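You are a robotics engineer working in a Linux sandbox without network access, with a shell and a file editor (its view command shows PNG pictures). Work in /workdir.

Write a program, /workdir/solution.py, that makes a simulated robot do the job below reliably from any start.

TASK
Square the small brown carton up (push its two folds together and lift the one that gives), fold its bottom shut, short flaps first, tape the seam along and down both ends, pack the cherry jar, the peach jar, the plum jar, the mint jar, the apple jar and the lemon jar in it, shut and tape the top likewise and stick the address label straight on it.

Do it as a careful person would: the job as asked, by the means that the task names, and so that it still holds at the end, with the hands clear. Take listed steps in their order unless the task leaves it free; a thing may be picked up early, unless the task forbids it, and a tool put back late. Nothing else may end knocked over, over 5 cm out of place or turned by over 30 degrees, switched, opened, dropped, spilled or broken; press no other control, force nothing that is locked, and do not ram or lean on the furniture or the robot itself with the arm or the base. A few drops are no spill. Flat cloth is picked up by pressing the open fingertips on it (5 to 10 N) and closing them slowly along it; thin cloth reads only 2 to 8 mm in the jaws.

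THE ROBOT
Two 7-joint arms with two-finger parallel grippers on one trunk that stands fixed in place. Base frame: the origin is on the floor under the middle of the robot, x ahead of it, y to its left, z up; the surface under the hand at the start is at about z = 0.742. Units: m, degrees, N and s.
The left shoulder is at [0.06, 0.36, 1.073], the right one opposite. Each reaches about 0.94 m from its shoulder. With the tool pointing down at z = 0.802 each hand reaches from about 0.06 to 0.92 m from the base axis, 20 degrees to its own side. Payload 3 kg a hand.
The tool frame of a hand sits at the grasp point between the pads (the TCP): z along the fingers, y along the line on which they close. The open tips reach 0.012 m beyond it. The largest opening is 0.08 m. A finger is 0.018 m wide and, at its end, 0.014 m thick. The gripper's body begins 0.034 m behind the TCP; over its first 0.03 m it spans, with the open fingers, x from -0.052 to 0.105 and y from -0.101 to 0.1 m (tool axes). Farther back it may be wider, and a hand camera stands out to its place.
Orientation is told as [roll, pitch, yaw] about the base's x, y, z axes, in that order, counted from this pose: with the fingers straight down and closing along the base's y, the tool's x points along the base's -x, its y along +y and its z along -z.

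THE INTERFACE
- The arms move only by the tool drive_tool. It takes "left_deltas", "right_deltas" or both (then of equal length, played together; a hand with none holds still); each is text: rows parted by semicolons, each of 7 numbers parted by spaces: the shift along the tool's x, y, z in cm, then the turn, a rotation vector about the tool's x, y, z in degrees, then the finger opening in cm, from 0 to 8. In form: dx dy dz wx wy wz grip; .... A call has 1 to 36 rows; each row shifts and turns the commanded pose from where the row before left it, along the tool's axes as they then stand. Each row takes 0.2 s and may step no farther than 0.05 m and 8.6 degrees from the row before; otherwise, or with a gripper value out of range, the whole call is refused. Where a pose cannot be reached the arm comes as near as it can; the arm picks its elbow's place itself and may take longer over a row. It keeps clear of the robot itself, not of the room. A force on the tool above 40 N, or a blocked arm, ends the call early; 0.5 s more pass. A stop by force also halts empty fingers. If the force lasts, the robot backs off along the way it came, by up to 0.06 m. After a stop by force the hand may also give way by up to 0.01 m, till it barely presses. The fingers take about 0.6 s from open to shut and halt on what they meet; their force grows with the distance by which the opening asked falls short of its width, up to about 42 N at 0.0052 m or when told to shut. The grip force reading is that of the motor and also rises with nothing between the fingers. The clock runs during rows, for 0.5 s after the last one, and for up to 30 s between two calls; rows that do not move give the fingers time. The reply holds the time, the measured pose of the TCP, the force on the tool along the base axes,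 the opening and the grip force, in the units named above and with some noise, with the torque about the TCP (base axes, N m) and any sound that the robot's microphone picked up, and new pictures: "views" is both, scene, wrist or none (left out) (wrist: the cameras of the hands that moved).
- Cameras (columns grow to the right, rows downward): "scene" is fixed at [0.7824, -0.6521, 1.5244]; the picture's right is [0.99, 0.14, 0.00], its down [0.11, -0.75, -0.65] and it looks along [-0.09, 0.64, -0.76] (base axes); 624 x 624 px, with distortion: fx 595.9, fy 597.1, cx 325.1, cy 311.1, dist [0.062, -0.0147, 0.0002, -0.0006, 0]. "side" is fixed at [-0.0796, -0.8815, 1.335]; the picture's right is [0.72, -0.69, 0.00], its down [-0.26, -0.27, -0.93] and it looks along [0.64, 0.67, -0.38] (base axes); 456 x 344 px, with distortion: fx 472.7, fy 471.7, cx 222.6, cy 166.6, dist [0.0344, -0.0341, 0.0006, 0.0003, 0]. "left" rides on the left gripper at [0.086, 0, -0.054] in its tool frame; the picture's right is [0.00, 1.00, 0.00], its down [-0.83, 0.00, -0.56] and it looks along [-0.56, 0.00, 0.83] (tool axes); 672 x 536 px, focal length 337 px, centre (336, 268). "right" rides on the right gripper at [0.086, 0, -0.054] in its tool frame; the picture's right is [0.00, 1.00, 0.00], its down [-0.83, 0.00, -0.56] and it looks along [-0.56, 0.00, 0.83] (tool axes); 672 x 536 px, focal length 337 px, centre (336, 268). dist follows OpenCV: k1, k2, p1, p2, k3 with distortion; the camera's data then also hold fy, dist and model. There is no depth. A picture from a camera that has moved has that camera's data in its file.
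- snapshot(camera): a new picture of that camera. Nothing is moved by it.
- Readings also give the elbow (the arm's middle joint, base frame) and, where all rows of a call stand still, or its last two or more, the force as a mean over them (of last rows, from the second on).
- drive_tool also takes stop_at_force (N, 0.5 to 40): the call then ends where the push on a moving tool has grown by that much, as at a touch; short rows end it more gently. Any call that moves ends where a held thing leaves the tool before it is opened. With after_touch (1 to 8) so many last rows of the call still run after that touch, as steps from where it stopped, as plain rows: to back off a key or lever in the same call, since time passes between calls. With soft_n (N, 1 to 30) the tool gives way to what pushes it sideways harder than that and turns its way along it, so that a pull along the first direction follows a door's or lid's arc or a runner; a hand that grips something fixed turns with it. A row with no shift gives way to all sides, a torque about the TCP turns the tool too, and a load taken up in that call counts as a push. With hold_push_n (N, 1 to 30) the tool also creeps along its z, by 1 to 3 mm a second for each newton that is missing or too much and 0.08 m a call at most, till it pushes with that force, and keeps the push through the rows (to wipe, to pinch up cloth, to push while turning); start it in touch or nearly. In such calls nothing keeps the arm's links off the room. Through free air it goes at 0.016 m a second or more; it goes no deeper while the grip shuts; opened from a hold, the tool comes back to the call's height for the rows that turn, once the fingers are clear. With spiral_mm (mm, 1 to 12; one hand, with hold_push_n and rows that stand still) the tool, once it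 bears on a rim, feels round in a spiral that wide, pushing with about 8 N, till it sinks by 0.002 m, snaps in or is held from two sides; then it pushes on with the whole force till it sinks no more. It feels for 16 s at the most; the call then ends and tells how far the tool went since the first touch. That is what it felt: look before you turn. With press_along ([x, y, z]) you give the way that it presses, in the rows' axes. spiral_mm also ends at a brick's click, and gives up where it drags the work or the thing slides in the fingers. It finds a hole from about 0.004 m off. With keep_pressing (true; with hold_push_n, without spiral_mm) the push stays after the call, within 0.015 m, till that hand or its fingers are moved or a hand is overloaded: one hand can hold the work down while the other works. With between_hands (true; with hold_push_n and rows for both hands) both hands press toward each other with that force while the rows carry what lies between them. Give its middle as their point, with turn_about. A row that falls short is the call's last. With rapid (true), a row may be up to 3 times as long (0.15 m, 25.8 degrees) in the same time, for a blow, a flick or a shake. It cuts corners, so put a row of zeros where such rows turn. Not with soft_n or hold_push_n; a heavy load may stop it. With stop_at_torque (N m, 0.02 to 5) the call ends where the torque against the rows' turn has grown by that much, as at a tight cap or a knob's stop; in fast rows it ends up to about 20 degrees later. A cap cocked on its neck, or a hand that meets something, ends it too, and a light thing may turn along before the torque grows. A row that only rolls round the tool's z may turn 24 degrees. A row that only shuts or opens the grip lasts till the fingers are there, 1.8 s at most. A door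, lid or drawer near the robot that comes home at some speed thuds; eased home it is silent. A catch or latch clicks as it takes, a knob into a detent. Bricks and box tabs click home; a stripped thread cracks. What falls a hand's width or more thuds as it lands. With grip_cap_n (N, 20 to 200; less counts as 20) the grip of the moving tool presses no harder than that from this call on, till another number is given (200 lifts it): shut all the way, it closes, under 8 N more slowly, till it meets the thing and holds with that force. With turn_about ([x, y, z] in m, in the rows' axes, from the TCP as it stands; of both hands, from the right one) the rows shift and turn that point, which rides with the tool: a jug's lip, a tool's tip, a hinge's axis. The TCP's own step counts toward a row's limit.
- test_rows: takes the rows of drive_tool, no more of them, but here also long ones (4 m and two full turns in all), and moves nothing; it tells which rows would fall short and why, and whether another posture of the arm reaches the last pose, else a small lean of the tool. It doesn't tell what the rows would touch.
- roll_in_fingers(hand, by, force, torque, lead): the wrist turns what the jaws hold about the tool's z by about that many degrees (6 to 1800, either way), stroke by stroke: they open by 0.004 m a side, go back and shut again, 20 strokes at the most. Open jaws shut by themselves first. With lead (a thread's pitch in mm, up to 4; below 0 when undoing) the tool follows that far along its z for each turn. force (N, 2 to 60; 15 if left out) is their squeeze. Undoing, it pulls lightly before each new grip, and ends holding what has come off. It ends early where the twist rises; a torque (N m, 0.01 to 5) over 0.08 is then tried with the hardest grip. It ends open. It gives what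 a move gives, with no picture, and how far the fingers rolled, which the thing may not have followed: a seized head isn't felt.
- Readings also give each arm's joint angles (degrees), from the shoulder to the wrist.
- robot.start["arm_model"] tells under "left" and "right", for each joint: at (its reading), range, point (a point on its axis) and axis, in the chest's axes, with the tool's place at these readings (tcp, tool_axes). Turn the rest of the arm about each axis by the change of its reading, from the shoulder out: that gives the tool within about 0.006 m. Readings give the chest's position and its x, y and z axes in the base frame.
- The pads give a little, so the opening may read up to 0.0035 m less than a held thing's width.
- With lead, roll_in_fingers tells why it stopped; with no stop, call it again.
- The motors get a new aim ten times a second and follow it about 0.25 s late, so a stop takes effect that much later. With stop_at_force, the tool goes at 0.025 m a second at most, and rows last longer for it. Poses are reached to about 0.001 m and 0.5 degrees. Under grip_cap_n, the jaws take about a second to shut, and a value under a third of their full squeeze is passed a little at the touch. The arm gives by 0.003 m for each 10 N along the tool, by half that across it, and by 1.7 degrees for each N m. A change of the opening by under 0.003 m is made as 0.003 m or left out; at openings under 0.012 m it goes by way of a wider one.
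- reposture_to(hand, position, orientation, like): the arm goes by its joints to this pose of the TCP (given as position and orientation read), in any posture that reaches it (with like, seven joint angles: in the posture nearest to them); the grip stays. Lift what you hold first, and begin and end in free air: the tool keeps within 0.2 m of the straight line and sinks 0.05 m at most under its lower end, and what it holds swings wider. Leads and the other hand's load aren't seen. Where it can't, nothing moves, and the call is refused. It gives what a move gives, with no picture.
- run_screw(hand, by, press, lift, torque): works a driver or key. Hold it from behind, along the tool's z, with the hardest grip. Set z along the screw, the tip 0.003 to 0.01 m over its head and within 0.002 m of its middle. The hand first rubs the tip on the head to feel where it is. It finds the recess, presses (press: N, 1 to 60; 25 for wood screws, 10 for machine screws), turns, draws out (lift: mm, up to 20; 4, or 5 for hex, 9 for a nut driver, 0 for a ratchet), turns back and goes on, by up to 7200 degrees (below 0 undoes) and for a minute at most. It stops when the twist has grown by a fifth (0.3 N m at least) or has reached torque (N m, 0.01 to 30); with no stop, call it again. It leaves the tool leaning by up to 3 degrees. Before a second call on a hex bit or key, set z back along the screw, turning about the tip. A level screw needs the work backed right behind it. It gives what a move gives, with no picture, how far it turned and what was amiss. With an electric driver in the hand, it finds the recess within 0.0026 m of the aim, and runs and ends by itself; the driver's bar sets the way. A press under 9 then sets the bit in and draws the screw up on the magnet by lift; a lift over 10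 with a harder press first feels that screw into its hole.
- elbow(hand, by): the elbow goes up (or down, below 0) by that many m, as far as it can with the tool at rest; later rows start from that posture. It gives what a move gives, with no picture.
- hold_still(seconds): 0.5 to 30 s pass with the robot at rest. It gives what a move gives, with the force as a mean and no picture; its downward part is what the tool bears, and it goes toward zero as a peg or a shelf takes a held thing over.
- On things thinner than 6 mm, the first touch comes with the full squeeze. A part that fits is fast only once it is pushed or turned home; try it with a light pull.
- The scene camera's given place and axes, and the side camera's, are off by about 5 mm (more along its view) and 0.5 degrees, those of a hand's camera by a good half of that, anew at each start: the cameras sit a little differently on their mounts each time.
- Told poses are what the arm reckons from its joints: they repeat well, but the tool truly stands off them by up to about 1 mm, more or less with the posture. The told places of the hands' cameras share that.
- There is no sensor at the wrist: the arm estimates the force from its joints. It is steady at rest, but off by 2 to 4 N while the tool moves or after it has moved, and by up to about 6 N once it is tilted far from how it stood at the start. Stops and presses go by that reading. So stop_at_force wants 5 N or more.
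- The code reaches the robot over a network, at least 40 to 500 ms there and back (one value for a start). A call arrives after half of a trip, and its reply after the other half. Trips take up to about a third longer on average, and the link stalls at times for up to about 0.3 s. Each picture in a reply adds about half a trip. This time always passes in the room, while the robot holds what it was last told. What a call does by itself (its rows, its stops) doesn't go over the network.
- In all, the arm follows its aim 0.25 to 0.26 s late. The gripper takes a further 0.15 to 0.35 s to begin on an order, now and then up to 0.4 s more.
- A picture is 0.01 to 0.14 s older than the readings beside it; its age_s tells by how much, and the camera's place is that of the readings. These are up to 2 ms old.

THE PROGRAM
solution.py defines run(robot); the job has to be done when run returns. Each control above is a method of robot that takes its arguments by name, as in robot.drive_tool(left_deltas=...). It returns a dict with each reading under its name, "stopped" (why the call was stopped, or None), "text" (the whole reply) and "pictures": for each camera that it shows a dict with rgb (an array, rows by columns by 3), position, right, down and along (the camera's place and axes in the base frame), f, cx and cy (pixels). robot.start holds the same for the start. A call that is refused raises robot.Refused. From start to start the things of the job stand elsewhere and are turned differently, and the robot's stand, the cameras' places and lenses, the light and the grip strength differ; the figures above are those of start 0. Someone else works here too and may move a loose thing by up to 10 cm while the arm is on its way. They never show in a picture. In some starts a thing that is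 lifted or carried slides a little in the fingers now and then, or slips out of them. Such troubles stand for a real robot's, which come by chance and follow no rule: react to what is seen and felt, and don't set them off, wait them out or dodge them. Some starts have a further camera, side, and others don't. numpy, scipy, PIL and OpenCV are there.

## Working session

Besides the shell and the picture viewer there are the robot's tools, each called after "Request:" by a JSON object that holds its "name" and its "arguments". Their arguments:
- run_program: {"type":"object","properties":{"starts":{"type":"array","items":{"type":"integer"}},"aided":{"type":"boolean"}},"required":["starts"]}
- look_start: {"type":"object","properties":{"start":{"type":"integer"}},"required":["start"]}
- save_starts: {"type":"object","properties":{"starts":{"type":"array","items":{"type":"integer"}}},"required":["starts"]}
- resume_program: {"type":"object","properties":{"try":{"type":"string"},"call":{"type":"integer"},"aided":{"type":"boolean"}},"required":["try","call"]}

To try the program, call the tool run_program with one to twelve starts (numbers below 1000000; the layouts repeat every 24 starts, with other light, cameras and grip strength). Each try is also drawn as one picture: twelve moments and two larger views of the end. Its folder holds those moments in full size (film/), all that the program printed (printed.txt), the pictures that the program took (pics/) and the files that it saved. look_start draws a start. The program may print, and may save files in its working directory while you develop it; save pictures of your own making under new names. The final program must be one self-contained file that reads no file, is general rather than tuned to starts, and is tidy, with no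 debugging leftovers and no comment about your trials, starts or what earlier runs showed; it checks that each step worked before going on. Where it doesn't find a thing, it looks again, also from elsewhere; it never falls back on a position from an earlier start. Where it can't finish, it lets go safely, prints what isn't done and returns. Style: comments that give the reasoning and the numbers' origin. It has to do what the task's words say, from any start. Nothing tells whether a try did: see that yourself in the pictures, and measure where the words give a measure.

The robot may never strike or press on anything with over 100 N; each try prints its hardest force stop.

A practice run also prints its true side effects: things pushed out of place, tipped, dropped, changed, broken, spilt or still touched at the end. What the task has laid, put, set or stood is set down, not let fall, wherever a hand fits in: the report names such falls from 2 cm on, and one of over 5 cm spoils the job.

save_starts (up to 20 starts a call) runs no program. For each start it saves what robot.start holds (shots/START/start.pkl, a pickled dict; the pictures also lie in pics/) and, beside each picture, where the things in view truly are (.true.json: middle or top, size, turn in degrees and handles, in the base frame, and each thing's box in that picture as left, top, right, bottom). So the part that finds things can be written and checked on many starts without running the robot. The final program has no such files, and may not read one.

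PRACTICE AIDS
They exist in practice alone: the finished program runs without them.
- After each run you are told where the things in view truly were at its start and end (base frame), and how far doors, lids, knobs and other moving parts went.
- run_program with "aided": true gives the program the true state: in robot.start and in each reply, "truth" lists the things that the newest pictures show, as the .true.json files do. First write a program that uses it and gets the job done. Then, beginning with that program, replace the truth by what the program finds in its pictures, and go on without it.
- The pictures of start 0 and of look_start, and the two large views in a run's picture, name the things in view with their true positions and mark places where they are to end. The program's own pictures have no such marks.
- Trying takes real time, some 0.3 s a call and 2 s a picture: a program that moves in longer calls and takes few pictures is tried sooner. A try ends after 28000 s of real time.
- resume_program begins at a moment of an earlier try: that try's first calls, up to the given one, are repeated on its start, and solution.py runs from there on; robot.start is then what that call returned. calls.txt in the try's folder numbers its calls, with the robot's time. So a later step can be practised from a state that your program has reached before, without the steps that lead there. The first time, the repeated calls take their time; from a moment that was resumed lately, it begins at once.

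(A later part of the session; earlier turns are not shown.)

```bash
cd /workdir && cat src/f_job.py
```

```text
# ---------------------------------------------------------------- the job

# Survey stations: x, distance to each side, z, yaw (camera outward), roll (outward), pitch.
STATIONS = ((0.70, 0.225, 1.05, 0, 0, 0), (0.68, 0.225, 1.05, 0, 0, 22), (0.70, 0.27, 1.04, 90, 15, 0))
# Where the jars go, in the task's order: a, n, the hand's yaw and lean, and the side to which the jar is
# then pushed. The hand cannot reach the corners, and the middle ones go first, while there is room for it.
SLOTS = ((0, -0.027, -50, 0, 0), (0, 0.027, -50, 0, 0), (0.05, 0.015, 0, 5, 1),
         (0.05, -0.015, 0, 5, 0), (-0.05, -0.015, 180, 5, -1), (-0.05, 0.015, 180, 5, 0))


class Job:
    def __init__(self, robot):
        self.arms, self.room = Arms(robot), Room()
        self.flat, self.angle = None, 2.0  # the lying carton and how far it is open
        self.work = None                   # where it is to stand
        self.box, self.skew = None, 0.0    # the standing carton and how far it is out of square
        self.spread = (-85, -85)           # the angles at which its long flaps rest
        self.packed = []                   # the places of the jars in it

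    def withdraw(self, *hands):
        """Up, and back to the hand's own side."""
        for hand in hands:
            self.arms.go(hand, self.arms.aim[hand].raised_to(0.98))
            y = min(self.work.origin[1] + 0.38 * SIDE[hand], self.room.wall - 0.22)
            self.arms.repose(hand, Pose((0.52, y, 1.07), DOWN, 8))

    def flank(self):
        """Both hands over the standing carton's sides, cameras outward. The one nearer its middle goes first."""
        box = self.box
        for hand in sorted(HANDS, key=lambda hand: abs(box.local(self.arms.aim[hand].place)[1])):
            self.arms.repose(hand, Pose(box.at(0, 0.14 * SIDE[hand], 0.16), box.down(-90 * SIDE[hand]), 8))

    # ------------------------------------------------------------ finding things

    def survey(self):
        arms = self.arms
        views = [arms.view(hand, arms.reply["pictures"][hand]) for hand in HANDS]
        for hand in HANDS:  # the readings are rounded; from here on the aims are known exactly
            arms.repose(hand, arms.aim[hand], arms.reply[hand + "_joint angles"])
        # The carton lies where both hands reach; the stations are laid round it.
        middle = locate(views, lying_outline, cardness, TABLE, (0.69, 0.03, 0), (0.12, 0.15), 24)[0].origin[1]
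        for shift in (vec(0, 0, 0), vec(-0.06, 0.03, 0.03), vec(0.02, -0.04, -0.03)):
            for x, across, z, yaw, roll, pitch in STATIONS:
                arms.both(lambda hand: [Pose(shift + (x, middle - 0.02 + SIDE[hand] * across, z),
                                             down(-SIDE[hand] * yaw, SIDE[hand] * roll, pitch), 8)], wait=1)
                views += arms.look(*HANDS)
            missing = self.read_room(views, middle)
            if not missing:
                return self.choose_work_place()
            views = views[-2 * len(STATIONS):]
        raise Trouble("not found: " + ", ".join(missing))

    def read_room(self, views, middle):
        """Finds everything in the survey's pictures and returns what is missing."""
        room = self.room
        lids = name_jars(gather_lids(views, (0.76, middle), (0.25, 0.55)), list(JAR_TINTS))
        self.arms.mounts = fit_mounts([group for group in lids.values() if len(group) > 1])
        for view in views:
            view.remount(self.arms.mounts[view.hand])
        room.jars = {name: lid_place(group) for name, group in lids.items()}
        shares = {}
        self.flat, _, shares["carton"] = locate(views, lying_outline, cardness, TABLE, (0.69, middle, 0), 0.13, 24)
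        room.gun, _, shares["tape gun"] = locate(views, gun_outline, redness, GUN_Z, (0.7, middle + 0.35, 0), 0.16, 36,
                                                 [0.012], [0.003])
        room.label, _, shares["label"] = locate(views, label_outline, whiteness, LABEL_Z, (0.78, middle - 0.36, 0), 0.19, 42)
        room.leaflet, _, shares["leaflet"] = locate(views, leaflet_outline, greyness, TABLE, (0.87, middle, 0), (0.06, 0.1), 6)
        room.front, right, room.wall = table_edges(views, middle)
        room.right = min(right, room.label.origin[1] - 0.06)  # the feeder stands on the table
        return [name for name, share in shares.items() if share < 0.35] + [
            name + " jar" for name in JAR_TINTS if len(lids.get(name, ())) < 2]

    def choose_work_place(self):
        """At the table's edge and turned by 20 degrees, both arms get round the carton, the gun too.

        Of those places it takes the one nearest the middle that leaves the hands clear of gun and feeder.
        """
        def merit(box):
            poses = [fold_pose(box, hand, -88) + 0.025 * SIDE[hand] * box.left for hand in HANDS]
            poses += [clamp_pose(hand, box.at(-0.068, 0, 0.05), box.heading, 0, -0.025) for hand in HANDS]
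            poses += [fold_pose(box, "right", 90), rim_pose(box, 0, -0.068, 38),
                      clamp_pose("right", box.origin + (0.07, 0, 0.084), 10, 90, -0.01)]
            free = min(self.room.room_for(pose, self.room.jars) for pose in poses)
            return min(free, 0.015) - 0.02 * abs(box.origin[1] - 0.02)

        self.work = max((Frame(self.room.front + 0.068, y, 20, UPRIGHT) for y in np.arange(-0.01, 0.131, 0.01)), key=merit)

    def find_lying(self, views, angle, spread):
        flat, (angle,), share = locate(views, lying_outline, cardness, TABLE, self.flat.pose, 0.12, 18, [angle], [spread])
        if share > 0.4:
            self.flat, self.angle = flat, angle
        return share > 0.4

    def look_at_lying(self, angle, spread):
        """Both cameras look in from above the folds."""
        arms = self.arms
        for shift in (0, -0.05, 0.04):
            flat = self.flat
            arms.together({hand: [arms.aim[hand].raised_to(0.93)] for hand in HANDS})
            poses = {"left": Pose(flat.at(shift, 0.15, 0.24), flat.down(-90), 8),
                     "right": Pose(flat.at(shift, -0.17, 0.24), flat.down(0, 15), 8)}
            for hand in sorted(HANDS, key=lambda hand: abs(flat.local(arms.aim[hand].place)[1])):
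                arms.repose(hand, poses[hand])
            arms.together({hand: [pose] for hand, pose in poses.items()})
            views = arms.look(*HANDS)
            self.room.notice_jars(views, flat.origin[:2], (0.22, 0.42))
            if self.find_lying(views, angle, spread):
                return
        raise Trouble("the lying carton is not to be seen")

    def find_box(self, views, flaps):
        """Fits the standing carton, its long flaps at about these angles. Returns their angles, or None."""
        skew, spread = (0, 0.1) if min(flaps) > 60 else (self.skew, 3)  # shut flaps hold it square
        box, (*angles, skew), share = locate(views, top_outline, cardness, self.box.origin[2], self.box.pose, 0.12, 15,
                                             [*flaps, skew], [8, 8, spread])
        if share < 0.4:
            return None
        self.box, self.skew = box, skew
        return angles

    def side_views(self, hands=HANDS, lift=0.0):
        """The hands' cameras look in from the sides, from another place each time that they are asked."""
        for a, h in ((0, 0.15), (-0.04, 0.2), (0.04, 0.18)):
            box = self.box
            self.arms.together({hand: [Pose(box.at(a, 0.13 * SIDE[hand], h + lift), box.down(-90 * SIDE[hand]), 8)]
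                                for hand in hands}, wait=1)
            yield self.arms.look(*hands)
        raise Trouble("the standing carton is not to be seen")

    def look_at_box(self, flaps, hands=HANDS):
        return next(filter(None, (self.find_box(views, flaps) for views in self.side_views(hands))))

    def look_at_open_box(self):
        """Makes sure that the carton stands square, with its flaps up."""
        self.flank()
        for views in self.side_views(lift=0.03):
            box, (skew,), share = locate(views, rim_outline, cardness, self.box.origin[2], self.box.pose, 0.12, 21, [0], [5])
            if share > 0.4 and abs(skew) < 8:
                self.box = box
                return

    # ------------------------------------------------------------ jars

    def hand_for(self, name):
        return "left" if self.room.jars[name][1] > self.work.origin[1] else "right"

    def keep_out(self):
        """Where the carton or the hands will come down to a jar's height."""
        zones = [(self.work, (-0.165, 0.165), (-0.09, 0.09)), (self.work, (-0.115, 0.125), (-0.16, 0.16)),
                 (self.work, (-0.09, -0.045), (-0.195, 0.195)),  # the cameras, when the carton is turned over
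                 (self.room.gun, (GUN_GRIP - 0.02, GUN_GRIP + 0.02), (-0.055, 0.055))]
        if self.box is None:
            zones += [(self.flat, (-FLAT_DEPTH, FLAT_DEPTH), (-FOLD, FOLD)), (self.flat, (-0.101, 0.101), (0, FOLD + 0.08)),
                      (self.flat, (-0.025, 0.025), (-FOLD - 0.1, FOLD + 0.165))]
        return zones

    def in_the_way(self, lid, margin=0.006):
        return any(outside(*zone, lid) < JAR_R + margin for zone in self.keep_out())

    def packable(self, hand, name, lid):
        return all(self.room.jar_grip(hand, name, lid, [PACK_GRIP], [lean]) for lean in (0, 5))

    def clear_the_table(self):
        """Sets aside the jars that are in the way, and those that an upright hand cannot take. Near ones go first."""
        for _ in range(2 * len(JAR_TINTS)):
            jars = self.room.jars
            due = [name for name, lid in jars.items()
                   if self.in_the_way(lid) or not self.packable(self.hand_for(name), name, lid)]
            if not due:
                return
            self.carry(min(due, key=lambda name: jars[name][0]), self.set_aside)
        raise Trouble("the jars cannot be cleared away")

    def carry(self, name, errand, *details):
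        """Runs an errand with a jar and tells whether it got there. One that slips out is looked for."""
        arms, hand = self.arms, self.hand_for(name)
        if arms.aim[other(hand)].place[2] < 1.05:
            self.withdraw(other(hand))
        with suppress(Slipped):
            errand(hand, name, *details)
            return True
        below = self.room.jars[name] = vec(*arms.aim[hand].place[:2], TABLE + JAR_H)
        arms.go(hand, arms.aim[hand].raised_to(TRANSIT), arms.aim[hand].raised_to(TRANSIT + 0.05).opened(8))
        for yaw in (0, -90, 20, -60):
            arms.repose(hand, Pose((min(below[0], 0.75), below[1], TRANSIT + 0.08), down(yaw * SIDE[hand]), 8))
            if name in self.room.notice_jars(arms.look(hand), below[:2], 0.2, self.is_packed):
                return False
        raise Trouble(f"the {name} jar slipped out and is not to be seen standing")

    def free_spot(self, hand, name, lean, height):
        """The nearest free place to the table's front on the hand's side, with the yaw to set a jar down there."""
        room, side = self.room, SIDE[hand]
        spots = [vec(x, y, TABLE + JAR_H) for x in np.arange(room.front + 0.045, 0.82, 0.01)
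                 for y in np.arange(room.right + 0.04, room.wall - 0.1, 0.01) if side * (y - self.work.origin[1]) > 0]
        spots.sort(key=lambda spot: spot[0] + 0.4 * side * spot[1])
        for space in (0.022, 0.012):
            for spot in spots:
                foot = spot + circle(JAR_R, 12) - JAR_H * Z
                if self.in_the_way(spot, 0.012) or room.clearance(foot, [name]) < space:
                    continue
                grip = room.jar_grip(hand, name, spot, [height], [lean])
                if grip and self.packable(hand, name, spot):
                    return spot, grip[0]
        raise Trouble(f"no room for the {name} jar")

    def swing_to(self, hand, place, yaw, lean, **options):
        """Moves an upright hand, turning it the way round that its last joint allows."""
        start = self.arms.aim[hand]
        goal = upright_grip(place, yaw, lean, start.grip)
        twist = yaw_of(hand, goal) - yaw_of(hand, start)
        halfway = Pose((start.place + goal.place) / 2, turn(Z, -twist / 2) @ goal.axes, start.grip)
        self.arms.go(hand, *([halfway] if abs(twist) > 90 else []), goal, **options)

    def take_jar(self, hand, name, heights, leans):
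        """Looks at the jar from close above, grips it and lifts it. Returns the grip's lean and height."""
        arms, room = self.arms, self.room
        arms.go(hand, arms.aim[hand].raised_to(TRANSIT).opened(JAR_OPEN))
        hover = 0.06
        for _ in range(7):
            lid = room.jars[name]
            grip = room.jar_grip(hand, name, lid, heights, leans)
            if not grip:
                raise Trouble(f"no way to grip the {name} jar")
            yaw, lean, height = grip
            self.swing_to(hand, vec(*lid[:2], TRANSIT), yaw, lean)
            arms.go(hand, upright_grip(lid + hover * Z, yaw, lean, JAR_OPEN), step=0.03, wait=1)
            seen = room.notice_jars(arms.look(hand), lid[:2], 0.14, self.is_packed)
            moved = norm(room.jars[name] - lid) > 0.008
            if name in seen and hover < 0.1 and not moved:
                pose = upright_grip(room.jars[name] + height * Z, yaw, lean, JAR_OPEN)
                with suppress(Trouble):  # a finger that meets the lid stops the hand
                    arms.go(hand, pose.raised_to(lid[2] + 0.025), pose, step=0.012, wait=1)
                    arms.set_grip(hand, 0, grip_cap_n=200)
                    if self.holds_jar(hand):
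                        arms.go(hand, arms.aim[hand] + 0.02 * Z, step=0.01)
                    if self.holds_jar(hand):
                        return lean, height
                arms.set_grip(hand, JAR_OPEN)
                arms.go(hand, pose + 0.05 * Z, step=0.012)
            hover = 0.06 if name in seen else min(hover + 0.08, 0.25)  # from higher up it sees more
            arms.go(hand, arms.aim[hand].raised_to(TRANSIT))
        raise Trouble(f"the {name} jar cannot be picked up")

    def holds_jar(self, hand):
        return abs(self.arms.opening(hand) - 2 * JAR_R) < 0.006

    def is_packed(self, place):
        return any(norm(self.box.local(place)[:2] - slot) < 0.025 for slot in self.packed)

    def set_aside(self, hand, name):
        arms = self.arms
        lean, height = self.take_jar(hand, name, (PARK_GRIP, PACK_GRIP), sorted(range(-32, 33, 4), key=abs))
        spot, yaw = self.free_spot(hand, name, lean, height)
        carry = LABEL_Z + 0.015 + JAR_H + height  # the jar's foot passes over the feeder
        arms.go(hand, arms.aim[hand].raised_to(carry), step=0.03)
        self.swing_to(hand, vec(*spot[:2], carry), yaw, lean, step=0.03)
        pose = upright_grip(spot + height * Z, yaw, lean, 0)
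        arms.go(hand, pose + 0.02 * Z, step=0.02)
        arms.go(hand, pose, step=0.005, wait=1)
        arms.set_grip(hand, JAR_OPEN)
        arms.go(hand, arms.aim[hand].raised_to(TRANSIT), step=0.025)
< truncated lines 263-428 >
... hand, rest, press):
        box = self.box
        beside = fold_pose(box, hand, rest) + 0.025 * SIDE[hand] * box.left
        self.arms.go(hand, beside + 0.06 * Z, beside)
        self.arms.go(hand, *[fold_pose(box, hand, angle) for angle in np.linspace(rest, 90, 19)],
                     fold_pose(box, hand, 90) - press * Z, wait=2)

    # ------------------------------------------------------------ taping

    def take_gun(self):
        """Returns the pose in which it was gripped."""
        arms, room = self.arms, self.room
        for shift in (0, -0.04, 0.02, -0.02):
            gun, views = room.gun, []
            for a, n, yaw in ((0.04, -0.05, -90), (GUN_GRIP, 0, -180)):
                arms.repose("left", Pose(gun.at(a + shift, n, 0.21), gun.down(yaw), 8))
                views += arms.look("left")
            gun, _, share = locate(views, gun_outline, redness, GUN_Z, gun.pose, 0.12, 21, [0.012], [0.003])
            if share < 0.4:
                continue
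            moved, room.gun = norm(gun.origin - room.gun.origin) > 0.02, gun
            if moved:
                continue
            pose = Pose(gun.at(GUN_GRIP, 0), gun.down(-180), 5)
            arms.go("left", pose + 0.05 * Z, step=0.03)
            arms.go("left", pose, step=0.015, wait=1)
            arms.set_grip("left", 0, grip_cap_n=200)
            if abs(arms.opening("left") - 0.022) < 0.004:
                arms.shift("left", 0.02 * Z, step=0.01)
                arms.shift("left", 0.13 * Z, step=0.03)
                return pose
            arms.go("left", pose, pose + 0.2 * Z, step=0.025)
        raise Trouble("the tape gun cannot be picked up")

    def put_gun_back(self, home):
        arms = self.arms
        arms.go("left", arms.aim["left"].raised_to(1.08))
        arms.go("left", Pose((0.62, self.box.origin[1] + 0.25, 1.1), turn(Y, 30) @ home.axes, 0), home + 0.1 * Z)
        arms.go("left", home + 0.02 * Z, step=0.02)
        arms.go("left", home, step=0.006, wait=2)
        arms.set_grip("left", 5)
        arms.shift("left", 0.2 * Z)

    def roll(self, *path, **options):
        """Leads the gun's roller through points (a, h, pitch) and returns what was heard."""
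        self.arms.sounds = ""
        self.arms.go("left", *[gun_pose(self.box, *point) for point in path], **options)
        return self.arms.sounds

    def lay_strip(self, home):
        """Up the near wall, along the seam and down the far wall, where the blade cuts the tape."""
        arms, box, roll = self.arms, self.box, self.roll
        touch = HALF_L + CARD / 2 + ROLLER_R
        arms.go("left", Pose((0.62, box.origin[1] + 0.25, 1.1), turn(Y, 35) @ home.axes, 0),
                gun_pose(box, -0.128, 0.06, 90, 0.08))
        # The tape takes from about 4 N on, a lag of 5 mm; from 7 mm on the gun pries the fingers open.
        for lag in (0.0058, 0.0064, 0.007):
            roll((-touch - 0.02, 0.03, 90), (-touch - 0.02, -TAIL, 90))
            roll((-touch - 0.012, -TAIL, 90), step=0.004, wait=2)
            near, aim = np.subtract(arms.press("left", box.along, lag, ROLLER), touch + 0.012)
            heard = roll((aim, -0.011, 90), step=0.006, wait=1)
            # Under load the roller locks on the edge, so it is eased round it.
            heard += roll((near + 0.003, 0.001, 92), (near + 0.005, 0.009, 94), (near + 0.011, 0.015, 96),
                          (near + 0.021, 0.018, 100), step=0.008, wait=2)
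            if "rip" in heard:
                break
        else:
            raise Trouble("the tape does not take")
        top = 0.018 - arms.press("left", -Z, 0.003, ROLLER)[1]
        roll((near + 0.044, top, 100), step=0.008, wait=1)
        # The tape now holds the flaps. The right hand moves off the seam and pins the carton by its wall.
        hold = rim_pose(box, 0, -0.068, 38)
        arms.go("right", arms.aim["right"] + 0.02 * Z, hold + 0.025 * Z, hold - 0.005 * Z, step=0.02, wait=2)
        # The gun tips back on the way: below 135 degrees its blade would meet the far wall first.
        far = near + 2 * touch
        if "rip" not in roll((0, top, 104), (0.046, top, 115), (far - 0.029, top, 138), step=0.012, swing=5):
            raise Trouble("the tape does not run")
        roll((far - 0.016, top - 0.001, 138), (far - 0.004, top, 138), (far + 0.005, 0.004, 138), (far + 0.007, -0.014, 138),
             step=0.005, wait=2)
        far += 0.007 - arms.press("left", -box.along, 0.0042, ROLLER)[1]
        roll((far, -TAIL, 138), step=0.006, wait=2)
        for pitch, back in ((134, 0), (130, 0.001), (126, 0.003), (122, 0.005), (118, 0.006), (114, 0.007)):
            if "snap" in roll((far + back, -TAIL, pitch), swing=2, wait=2):
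                break
        else:
            raise Trouble("the tape is not cut")
        roll((far + 0.014, -TAIL, pitch), (far + 0.016, 0.04, 115), step=0.02)
        roll((0.05, 0.08, 90, 0.1))

    def tape(self):
        arms = self.arms
        home = self.take_gun().opened(0)
        self.lay_strip(home)
        self.put_gun_back(home)
        arms.shift("right", 0.1 * Z)
        box = self.box
        arms.repose("right", Pose(box.at(-0.14, -0.01, 0.11), box.down(0, 10), 8), (0, 0, 35, 135, 15, 30, -6))
        arms.repose("left", Pose(box.at(0.14, 0.01, 0.11), box.down(-180, -10), 8), (-5, 30, 30, 90, -5, 50, -130))
        arms.both(lambda hand: [arms.aim[hand].opened(8)], wait=1)
        self.find_box(arms.look(*HANDS), (90, 90))
        self.flank()
        if min(self.look_at_box((90, 90))) < 72:
            raise Trouble("the tape does not hold the flaps")

    # ------------------------------------------------------------ turning over

    def turn_over(self):
        """Both hands lay the carton on its far end; then the left one lifts it upright by a flap."""
        arms, box, work = self.arms, self.box, self.work
        # The hands clamp it near the end that comes up, so that they stay high over the table.
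        start, heading = box.at(-0.068, 0, -0.024), 10
        lying = vec(work.origin[0] + 0.07, work.origin[1], TABLE + HALF_L + CARD / 2 + 0.068)
        rim = FLAP + WALL_H - 0.023  # from the clamp to the open flaps' edges

        def clamp(*stages, **options):
            arms.both(lambda hand: [clamp_pose(hand, *stage) for stage in stages], **options)

        for hand, like in (("left", (15, 25, 0, 125, 120, 70, -160)), ("right", (-10, 45, 20, 90, 65, 85, -130))):
            arms.repose(hand, clamp_pose(hand, start + 0.15 * Z, box.heading, 0, -0.04), like)
        clamp((start, box.heading, 0, -0.025), (start, box.heading, 0, -0.008), step=0.025)
        clamp((start, box.heading, 0, 0.005), step=0.003, wait=2)  # about 9 N
        arc = []
        for roll in np.linspace(0, 90, 13):
            place = start + (lying - start) * roll / 90
            place[2] = TABLE + 0.02 + (lying[2] - TABLE) * sin(roll) + rim * cos(roll)
            arc.append((place, box.heading + (heading - box.heading) * roll / 90, roll, 0.005))
        clamp(*arc, step=0.02)
        clamp((lying, heading, 90, 0.005), step=0.005, wait=2)
        clamp((lying, heading, 90, -0.006), step=0.004)
        clamp((lying + 0.02 * Z, heading, 90, -0.03), (lying + 0.12 * Z, heading, 90, -0.05))
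        self.withdraw("right")

        def carrying(place, yaw, roll, grip=0):
            return Pose(place, turn(Z, yaw) @ down(180, 0, roll - 90), grip)

        ahead = turn(Z, heading)
        pinch = carrying(lying + ahead @ vec(0.022 - rim, HALF_W, -0.058), heading, 0, 4)
        arms.repose("left", Pose((0.48, work.origin[1] + 0.18, 1.08), down(-90), 4))
        arms.repose("left", pinch + ahead @ vec(-0.08, 0.02, 0.12), (50, 32, 0, 135, -120, 85, -14))
        arms.go("left", pinch - 0.05 * ahead[:, 0], pinch, step=0.02, wait=1)
        self.pinch_flap("left")
        stand, arc = work.at(0.01, HALF_W, FLAP - 0.022), []
        for roll in np.linspace(0, 90, 13):
            place = pinch.place + (stand - pinch.place) * roll / 90
            place[2] = TABLE + 0.025 + (pinch.place[2] - TABLE) * cos(roll) + (stand[2] - TABLE) * sin(roll)
            arc.append(carrying(place, heading + (work.heading - heading) * roll / 90, roll))
        arms.go("left", *arc, step=0.02)
        arms.go("left", carrying(stand, work.heading, 90), step=0.006, wait=2)
        arms.set_grip("left", 3)
        arms.shift("left", 0.1 * Z)
        self.box = work

    # ------------------------------------------------------------ packing

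    def pack(self):
        for name, slot in zip(JAR_TINTS, SLOTS):
            if not any(self.carry(name, self.pack_jar, *slot) for _ in range(3)):
                raise Trouble(f"the {name} jar keeps slipping out")
        self.flank()
        self.spread = self.look_at_box(self.spread)

    def pack_jar(self, hand, name, a, n, yaw, lean, push):
        arms, side = self.arms, SIDE[hand]
        self.take_jar(hand, name, [PACK_GRIP], [lean])
        del self.room.jars[name]
        box = self.box
        yaw += box.heading

        def at(a, n, h, grip=0):
            return upright_grip(box.at(a, n, h), yaw, lean, grip)

        # The jar comes in from the side, between the short flaps. At the ends the floor is two cards thick.
        low = TABLE + (2 * CARD if a else CARD) + JAR_H + PACK_GRIP - UPRIGHT
        arms.go(hand, arms.aim[hand].raised_to(TRANSIT), step=0.03)
        self.swing_to(hand, box.at(0.9 * a, 0.17 * side, 0.11), yaw, lean)
        arms.go(hand, at(0.9 * a, n, 0.11), at(a, n, 0.06), wait=1)
        arms.go(hand, at(a, n, low + 0.006), step=0.012, wait=1)
        arms.go(hand, at(a, n, low), step=0.003, wait=2)
        if not self.holds_jar(hand):
            raise Slipped(name)
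        arms.set_grip(hand, 5.4)
        arms.shift(hand, 0.025 * Z, step=0.012)
        if push:
            arms.go(hand, at(a, n - 0.045 * push, low + 0.025), at(a, n - 0.045 * push, low), step=0.012, wait=1)
            arms.go(hand, at(a, 0.0115 * push, low), step=0.005, wait=2)
            arms.go(hand, at(a, 0.005 * push, low), at(a, 0.005 * push, low + 0.03), step=0.015)
        self.packed.append(vec(a, 0.048 * push if push else n))
        arms.go(hand, at(0.8 * a, 0, 0.11, JAR_OPEN))

    # ------------------------------------------------------------ the label

    def take_label(self):
        arms, room = self.arms, self.room
        for shift in (0, -0.04, 0.02, -0.02):
            label = room.label
            arms.repose("right", Pose(label.at(shift - 0.07, 0, 0.17), label.down(), 8))
            label, _, share = locate(arms.look("right"), label_outline, whiteness, LABEL_Z, label.pose, 0.12, 21)
            if share < 0.6:
                continue
            room.label = label
            # Its near end sticks out of the feeder. It is pinched a little above its plane, so as not to lever it.
            slant = np.clip(label.heading - bearing("right", label.origin) - 5, 0, 20)  # or the wrist would not bend far enough
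            pinch = label_pose(label.at(LABEL_BITE - LABEL_L / 2, 0, 0.004), label.heading, slant, 3)
            arms.repose("right", pinch - 0.06 * label.along + 0.12 * Z, (-70, 70, 63, 122, -150, 36, 0))
            arms.go("right", pinch - 0.04 * label.along, pinch, step=0.02, wait=1)
            arms.set_grip("right", 1.4)
            arms.set_grip("right", 0, grip_cap_n=25)
            arms.shift("right", 0.02 * Z, step=0.005)
            arms.shift("right", 0.04 * Z + 0.01 * label.along, step=0.008)
            arms.shift("right", 0.07 * Z + 0.01 * label.along, step=0.015)
            return slant
        raise Trouble("the label is not to be seen")

    def stick_label(self):
        """On the right top flap, beside the seam, as the leaflet shows."""
        arms, box = self.arms, self.box
        self.withdraw("left")
        slant = self.take_label()
        n, free = -0.034, LABEL_L - LABEL_BITE

        def laying(h, back=0.0, grip=0):
            """The label hangs at 46 degrees. Its far end lands first, and the hand sinks round that end."""
            chord = free - np.interp(h, [0.018, 0.05], [0.0025, 0.0005])
            a = LABEL_L / 2 - np.sqrt(chord ** 2 - min(h, 0.07) ** 2)
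            return label_pose(box.at(a - back, n, CARD / 2 + h), box.heading, slant, grip)

        arms.go("right", laying(0.13), laying(0.09), step=0.03, wait=2)
        arms.go("right", *map(laying, (0.07, 0.06, 0.05, 0.04, 0.03, 0.024, 0.019)), step=0.006, wait=1)
        # The glue holds on to the lower finger, which is therefore drawn out slowly, along the label.
        arms.set_grip("right", 1.2)
        arms.go("right", laying(0.019, 0.035, 1.2), step=0.004, wait=1)
        arms.go("right", label_pose(box.at(-0.12, n, 0.14), box.heading, slant, 1.2))

        # It is dabbed down from the middle outward with about 10 N. Rubbing would drag the carton along.
        def dabbing(a, h, grip):
            return Pose(box.at(a, n, CARD / 2 + TIP + h), box.down(), grip)

        arms.repose("right", dabbing(0, 0.15, 0))
        for grip in (0, 4):
            arms.go("right", dabbing(0, 0.02, grip), wait=2)
            arms.go("right", *[dabbing(0.016 * place, h, grip) for place in (0, 1, 2, 3, -1, -2, -3)
                               for h in (0.012, 0.004, -0.003, -0.003, -0.003, 0.012, 0.012)], step=0.02)
        arms.shift("right", 0.1 * Z)
        self.flank()
        self.look_at_box((90, 90))
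        label, _, share = locate(arms.look(*HANDS), label_outline, whiteness, UPRIGHT + CARD / 2,
                                 (*self.box.at(0, n)[:2], self.box.heading), 0.04, 21)
        self.withdraw(*HANDS)
        if share < 0.5 or abs(label.heading - self.box.heading) > 5:
            raise Trouble("the label does not lie straight")

    # ------------------------------------------------------------ all of it

    def steps(self):
        return [("find the things", self.survey),
                ("square the carton up", self.square_up),
                ("stand it bottom up", self.stand_bottom_up),
                ("spread the long bottom flaps", self.splay),
                ("fold the bottom shut", lambda: self.fold_shut(112)),
                ("tape the bottom", self.tape),
                ("turn the carton over", self.turn_over),
                ("spread the long top flaps", self.splay),
                ("pack the jars", self.pack),
                ("fold the top shut", lambda: self.fold_shut(106)),  # the jars stop the short flaps sooner
                ("tape the top", self.tape),
                ("stick the label on", self.stick_label)]

    def let_go(self):
        pass


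def run(robot):
    job = Job(robot)
    steps = job.steps()
    for index, (name, step) in enumerate(steps):
        try:
            step()
        except (Trouble, robot.Refused) as trouble:
            job.let_go()
            print(f"Stopped: {trouble}. Not done: {'; '.join(name for name, _ in steps[index:])}.")
            return
    print("The carton is packed, taped and labelled.")
```

```bash
cd /workdir && sed -n 260,432p src/f_job.py
```

```text
        arms.go(hand, pose, step=0.005, wait=1)
        arms.set_grip(hand, JAR_OPEN)
        arms.go(hand, arms.aim[hand].raised_to(TRANSIT), step=0.025)
        self.room.jars[name] = spot

    # ------------------------------------------------------------ squaring up

    def square_up(self):
        """Pushes the folds together and lifts the right one, whose hinge lies higher, till the walls stand upright."""
        # The fingers' edges are set at the two hinges; a carton that stays flat is tried a little higher or lower.
        for left, right in ((0.0034, 0.0095), (0.0027, 0.0085), (0.0042, 0.0105), (0.0027, 0.0105)):
            for _ in range(3):
                self.clear_the_table()
                self.look_at_lying(self.angle, 0.1 if self.angle < 5 else 6)
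                if not any(map(self.in_the_way, self.room.jars.values())):
                    break
            risen = True
            with suppress(Trouble):  # after a stop by force the cameras tell how far it got
                risen = self.open_by_folds({"left": left, "right": right})
            self.arms.both(lambda hand: [self.arms.aim[hand] + 0.02 * SIDE[hand] * self.flat.left + 0.005 * Z], step=0.006)
            if risen:
                self.look_at_lying(28, 8)
                if self.angle > 18:
                    return
        raise Trouble("the carton stays flat")

    def open_by_folds(self, heights):
        arms, flat = self.arms, self.flat

        def follow(angles, push, **options):
            poses = [squeeze_poses(flat, angle, push(angle), heights) for angle in angles]
            arms.both(lambda hand: [pose[hand] for pose in poses], wait=1, **options)

        beside = squeeze_poses(flat, 2, -0.015, heights)
        arms.both(lambda hand: [beside[hand].raised_to(0.9), beside[hand] + 0.015 * Z], step=0.03)
        follow([2], lambda angle: -0.015, step=0.004)
        follow([2], lambda angle: 0.012, step=0.004)  # about 22 N

        def push(angle):
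            return np.interp(angle, [8, 20, 40], [0.012, 0.006, 0.002])

        follow(range(4, 35, 2), push, step=0.01)
        # If the walls have risen, the folds are now 0.345 m apart; a carton that lifts like a plank keeps its 0.36.
        span = norm(arms.reading("left").world(vec(-0.009, 0, TIP)) - arms.reading("right").world(vec(0, -0.04, TIP)))
        opened = span < 0.351
        if opened:
            follow(range(36, 93, 2), push, step=0.01)
            follow([92], lambda angle: -0.012, step=0.003)  # the hook gets off the wall's top before it sinks
            follow(range(89, 19, -3), lambda angle: -0.012, step=0.02)
        else:
            follow(range(32, 1, -3), push, step=0.01)
        return opened

    def stand_bottom_up(self):
        """Stands the carton on its top flaps and opens it past square, since its creases spring back by 48 degrees."""
        arms, flat = self.arms, self.flat
        self.withdraw("right")
        # The upper wall's bottom flap is pinched in line with the carton's balance point.
        offset = -HALF_W * cos(self.angle)
        crease = flat.at(-WALL_H / 2, FOLD - HALF_L + offset, 0.0055 + 2 * HALF_W * sin(self.angle))

        def carrying(place, dip, grip=0):
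            return Pose(place, flat.down(-90, PINCH_TWIST, dip - 90), grip)

        # The hand dips by 25 degrees to keep its body off the table. The carton gives way by 6 mm as the flap bends up.
        pinch = carrying(crease + (PINCH - 0.006) * (Z * sin(20) - flat.along * cos(20)), 25, 8)
        ready = pinch - 0.05 * flat.along
        arms.repose("left", carrying(ready.place + 0.14 * Z, 90))
        arms.go("left", carrying(ready.place + 0.1 * Z, 50, 8), ready + 0.03 * Z, ready)
        arms.go("left", pinch, step=0.015, wait=1)
        self.pinch_flap("left")

        def hanging(dip):
            """The carton is above the jars by the time that it swings out of the place where it lay."""
            free = np.interp(dip, [25, 64], [0.015, JAR_H + 0.012])
            return carrying(vec(*pinch.place[:2], TABLE + free + (PINCH + WALL_H + FLAP) * sin(dip) + 0.09 * cos(dip)), dip)

        box = Frame(*self.work.pose, BOTTOM_UP)
        angle = 39  # it was opened to 88, and off its side its weight no longer holds it shut
        stand = shear_pose(box, "left", angle, offset, 0)
        arms.go("left", *map(hanging, range(25, 91, 13)), stand + (JAR_H + 0.016) * Z, stand + 0.02 * Z, step=0.025, swing=6)
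        arms.go("left", stand - 0.003 * Z, step=0.004, wait=2)
        reach = np.clip(arms.reading("left").place[2] - BOTTOM_UP, PINCH - 0.004, PINCH + 0.01)
        self.box = box

        offsets = {"left": offset, "right": -0.02}  # away from the sharp corner, where a finger would not fit in

        def shear(angles, lean=22, hands=HANDS, **options):
            arms.together({hand: [shear_pose(box, hand, each, offsets[hand], lean, reach) for each in angles]
                           for hand in hands}, **options)

        shear([angle], 10, ["left"], swing=5)  # any more and the stiff crease would tip the carton
        pinch = shear_pose(box, "right", angle, offsets["right"], 14, reach).opened(6.6)
        arms.repose("right", pinch + 0.08 * Z - 0.03 * box.left)
        arms.go("right", pinch + 0.045 * Z, pinch, step=0.015, wait=1)
        self.pinch_flap("right")
        # The corners stop at 135 degrees; then the flaps begin to twist the fingers open.
        shear(np.linspace(angle, 128, 20), wait=1)
        pinched = sum(map(arms.opening, HANDS))
        for each in range(137, 153, 3):
            shear([each], wait=2)
            if sum(map(arms.opening, HANDS)) > pinched + 0.001:
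                break
        shear([each], wait=25)  # the set grows for some seconds
        shear(np.linspace(each, 88, 13))
        shear([88], lean=18, wait=1)
        for hand in ("right", "left"):
            arms.set_grip(hand, 4)
        arms.both(lambda hand: [arms.aim[hand] + 0.07 * Z + 0.04 * SIDE[hand] * box.left], step=0.025)

    def pinch_flap(self, hand):
        self.arms.set_grip(hand, 0, grip_cap_n=25)
        if not 0.0015 < self.arms.opening(hand) < 0.012:
            raise Trouble("the fingers missed the flap")

    # ------------------------------------------------------------ folding

    def splay(self):
        """Bends the long flaps out of the way. From 150 degrees they spring back to level."""
        self.look_at_open_box()
        arms, box = self.arms, self.box
        arms.both(lambda hand: [splay_pose(box, hand, 12) + 0.06 * Z, splay_pose(box, hand, 12)], step=0.025)
        arms.both(lambda hand: [splay_pose(box, hand, angle) for angle in range(0, -151, -10)], wait=8)
        arms.both(lambda hand: [splay_pose(box, hand, angle) for angle in range(-135, -59, 15)]
                  + [splay_pose(box, hand, -60) + 0.08 * Z])
        self.spread = self.look_at_box((-85, -85))
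        if max(self.spread) > -60:
            raise Trouble("a long flap does not stay out of the way")

    def fold_shut(self, deepest):
        """Short flaps first, then the long ones. The right hand is left holding both of these down."""
        arms, box = self.arms, self.box
        # The short flaps are overbent, both at once so that the carton stays put; they then rest at about 60 degrees.
        start = {hand: crease_pose(box, self.skew, hand, -24) for hand in HANDS}
        arms.repose("right", start["right"] + 0.1 * Z, (0, 0, 35, 135, 15, 30, -6))
        arms.repose("left", start["left"] + 0.1 * Z, (-5, 30, 30, 90, -5, 50, -130))
        arms.both(lambda hand: [start[hand] + 0.05 * Z, start[hand]], step=0.025)
        arms.both(lambda hand: [crease_pose(box, self.skew, hand, angle) for angle in np.linspace(0, deepest, 12)], wait=12)
        arms.both(lambda hand: [crease_pose(box, self.skew, hand, angle) for angle in np.arange(deepest, 29, -15)]
                  + [crease_pose(box, self.skew, hand, 30) + 0.1 * Z])
        self.spread = self.look_at_box(self.spread)

        # The right fingers hold both short flaps down on the wall's edge, which also anchors the carton.
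        box = self.box
        hold = rim_pose(box, 0, -0.079, 10)
        arms.together({"left": [Pose(box.at(-0.02, 0.2, 0.15), box.down(-90, -30), 8)], "right": [hold + 0.1 * Z]})
        arms.go("right", hold + 0.05 * Z, hold + 0.004 * Z, step=0.015, wait=2)
        arms.press("right", -Z, 0.006)
        self.fold_long_flap("left", self.spread[0], 0.006)
        arms.go("right", hold + 0.05 * Z - 0.02 * box.left)
        _, rest = self.look_at_box((90, self.spread[1]), ["right"])

        # Now the left hand is the anchor. It stands up on its pads meanwhile, or the carton would tip.
        box = self.box
        anchor = [rim_pose(box, -0.025, 0.04, lean) - 0.006 * Z for lean in (40, 30, 20, 10)]
        arms.go("left", *anchor, swing=5)
        self.fold_long_flap("right", rest, 0.003)
        arms.go("left", *anchor[::-1], swing=5)
        # The right hand turns about its near finger till the far one lies on the left flap, and frees the left hand.
        pressing, pivot = arms.aim["right"], box.at(-0.012, 0.05 - HALF_W, CARD / 2)
        twisted = pressing.turned(turn(Z, 33), pivot)
        arms.go("right", *[pressing.turned(turn(Z, angle) @ turn(box.left, -3), pivot) for angle in (0, 8, 16, 24, 33)],
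                twisted, twisted - 0.005 * Z, wait=2)
        shut = fold_pose(box, "left", 90)
        arms.go("left", shut + 0.01 * box.left + 0.015 * Z, shut + 0.12 * box.left + 0.08 * Z)
        if min(self.look_at_box((90, 90), ["left"])) < 72:
            raise Trouble("the long flaps are not shut")

    def fold_long_flap(self, hand, rest, press):
        box = self.box
        beside = fold_pose(box, hand, rest) + 0.025 * SIDE[hand] * box.left
        self.arms.go(hand, beside + 0.06 * Z, beside)
        self.arms.go(hand, *[fold_pose(box, hand, angle) for angle in np.linspace(rest, 90, 19)],
```

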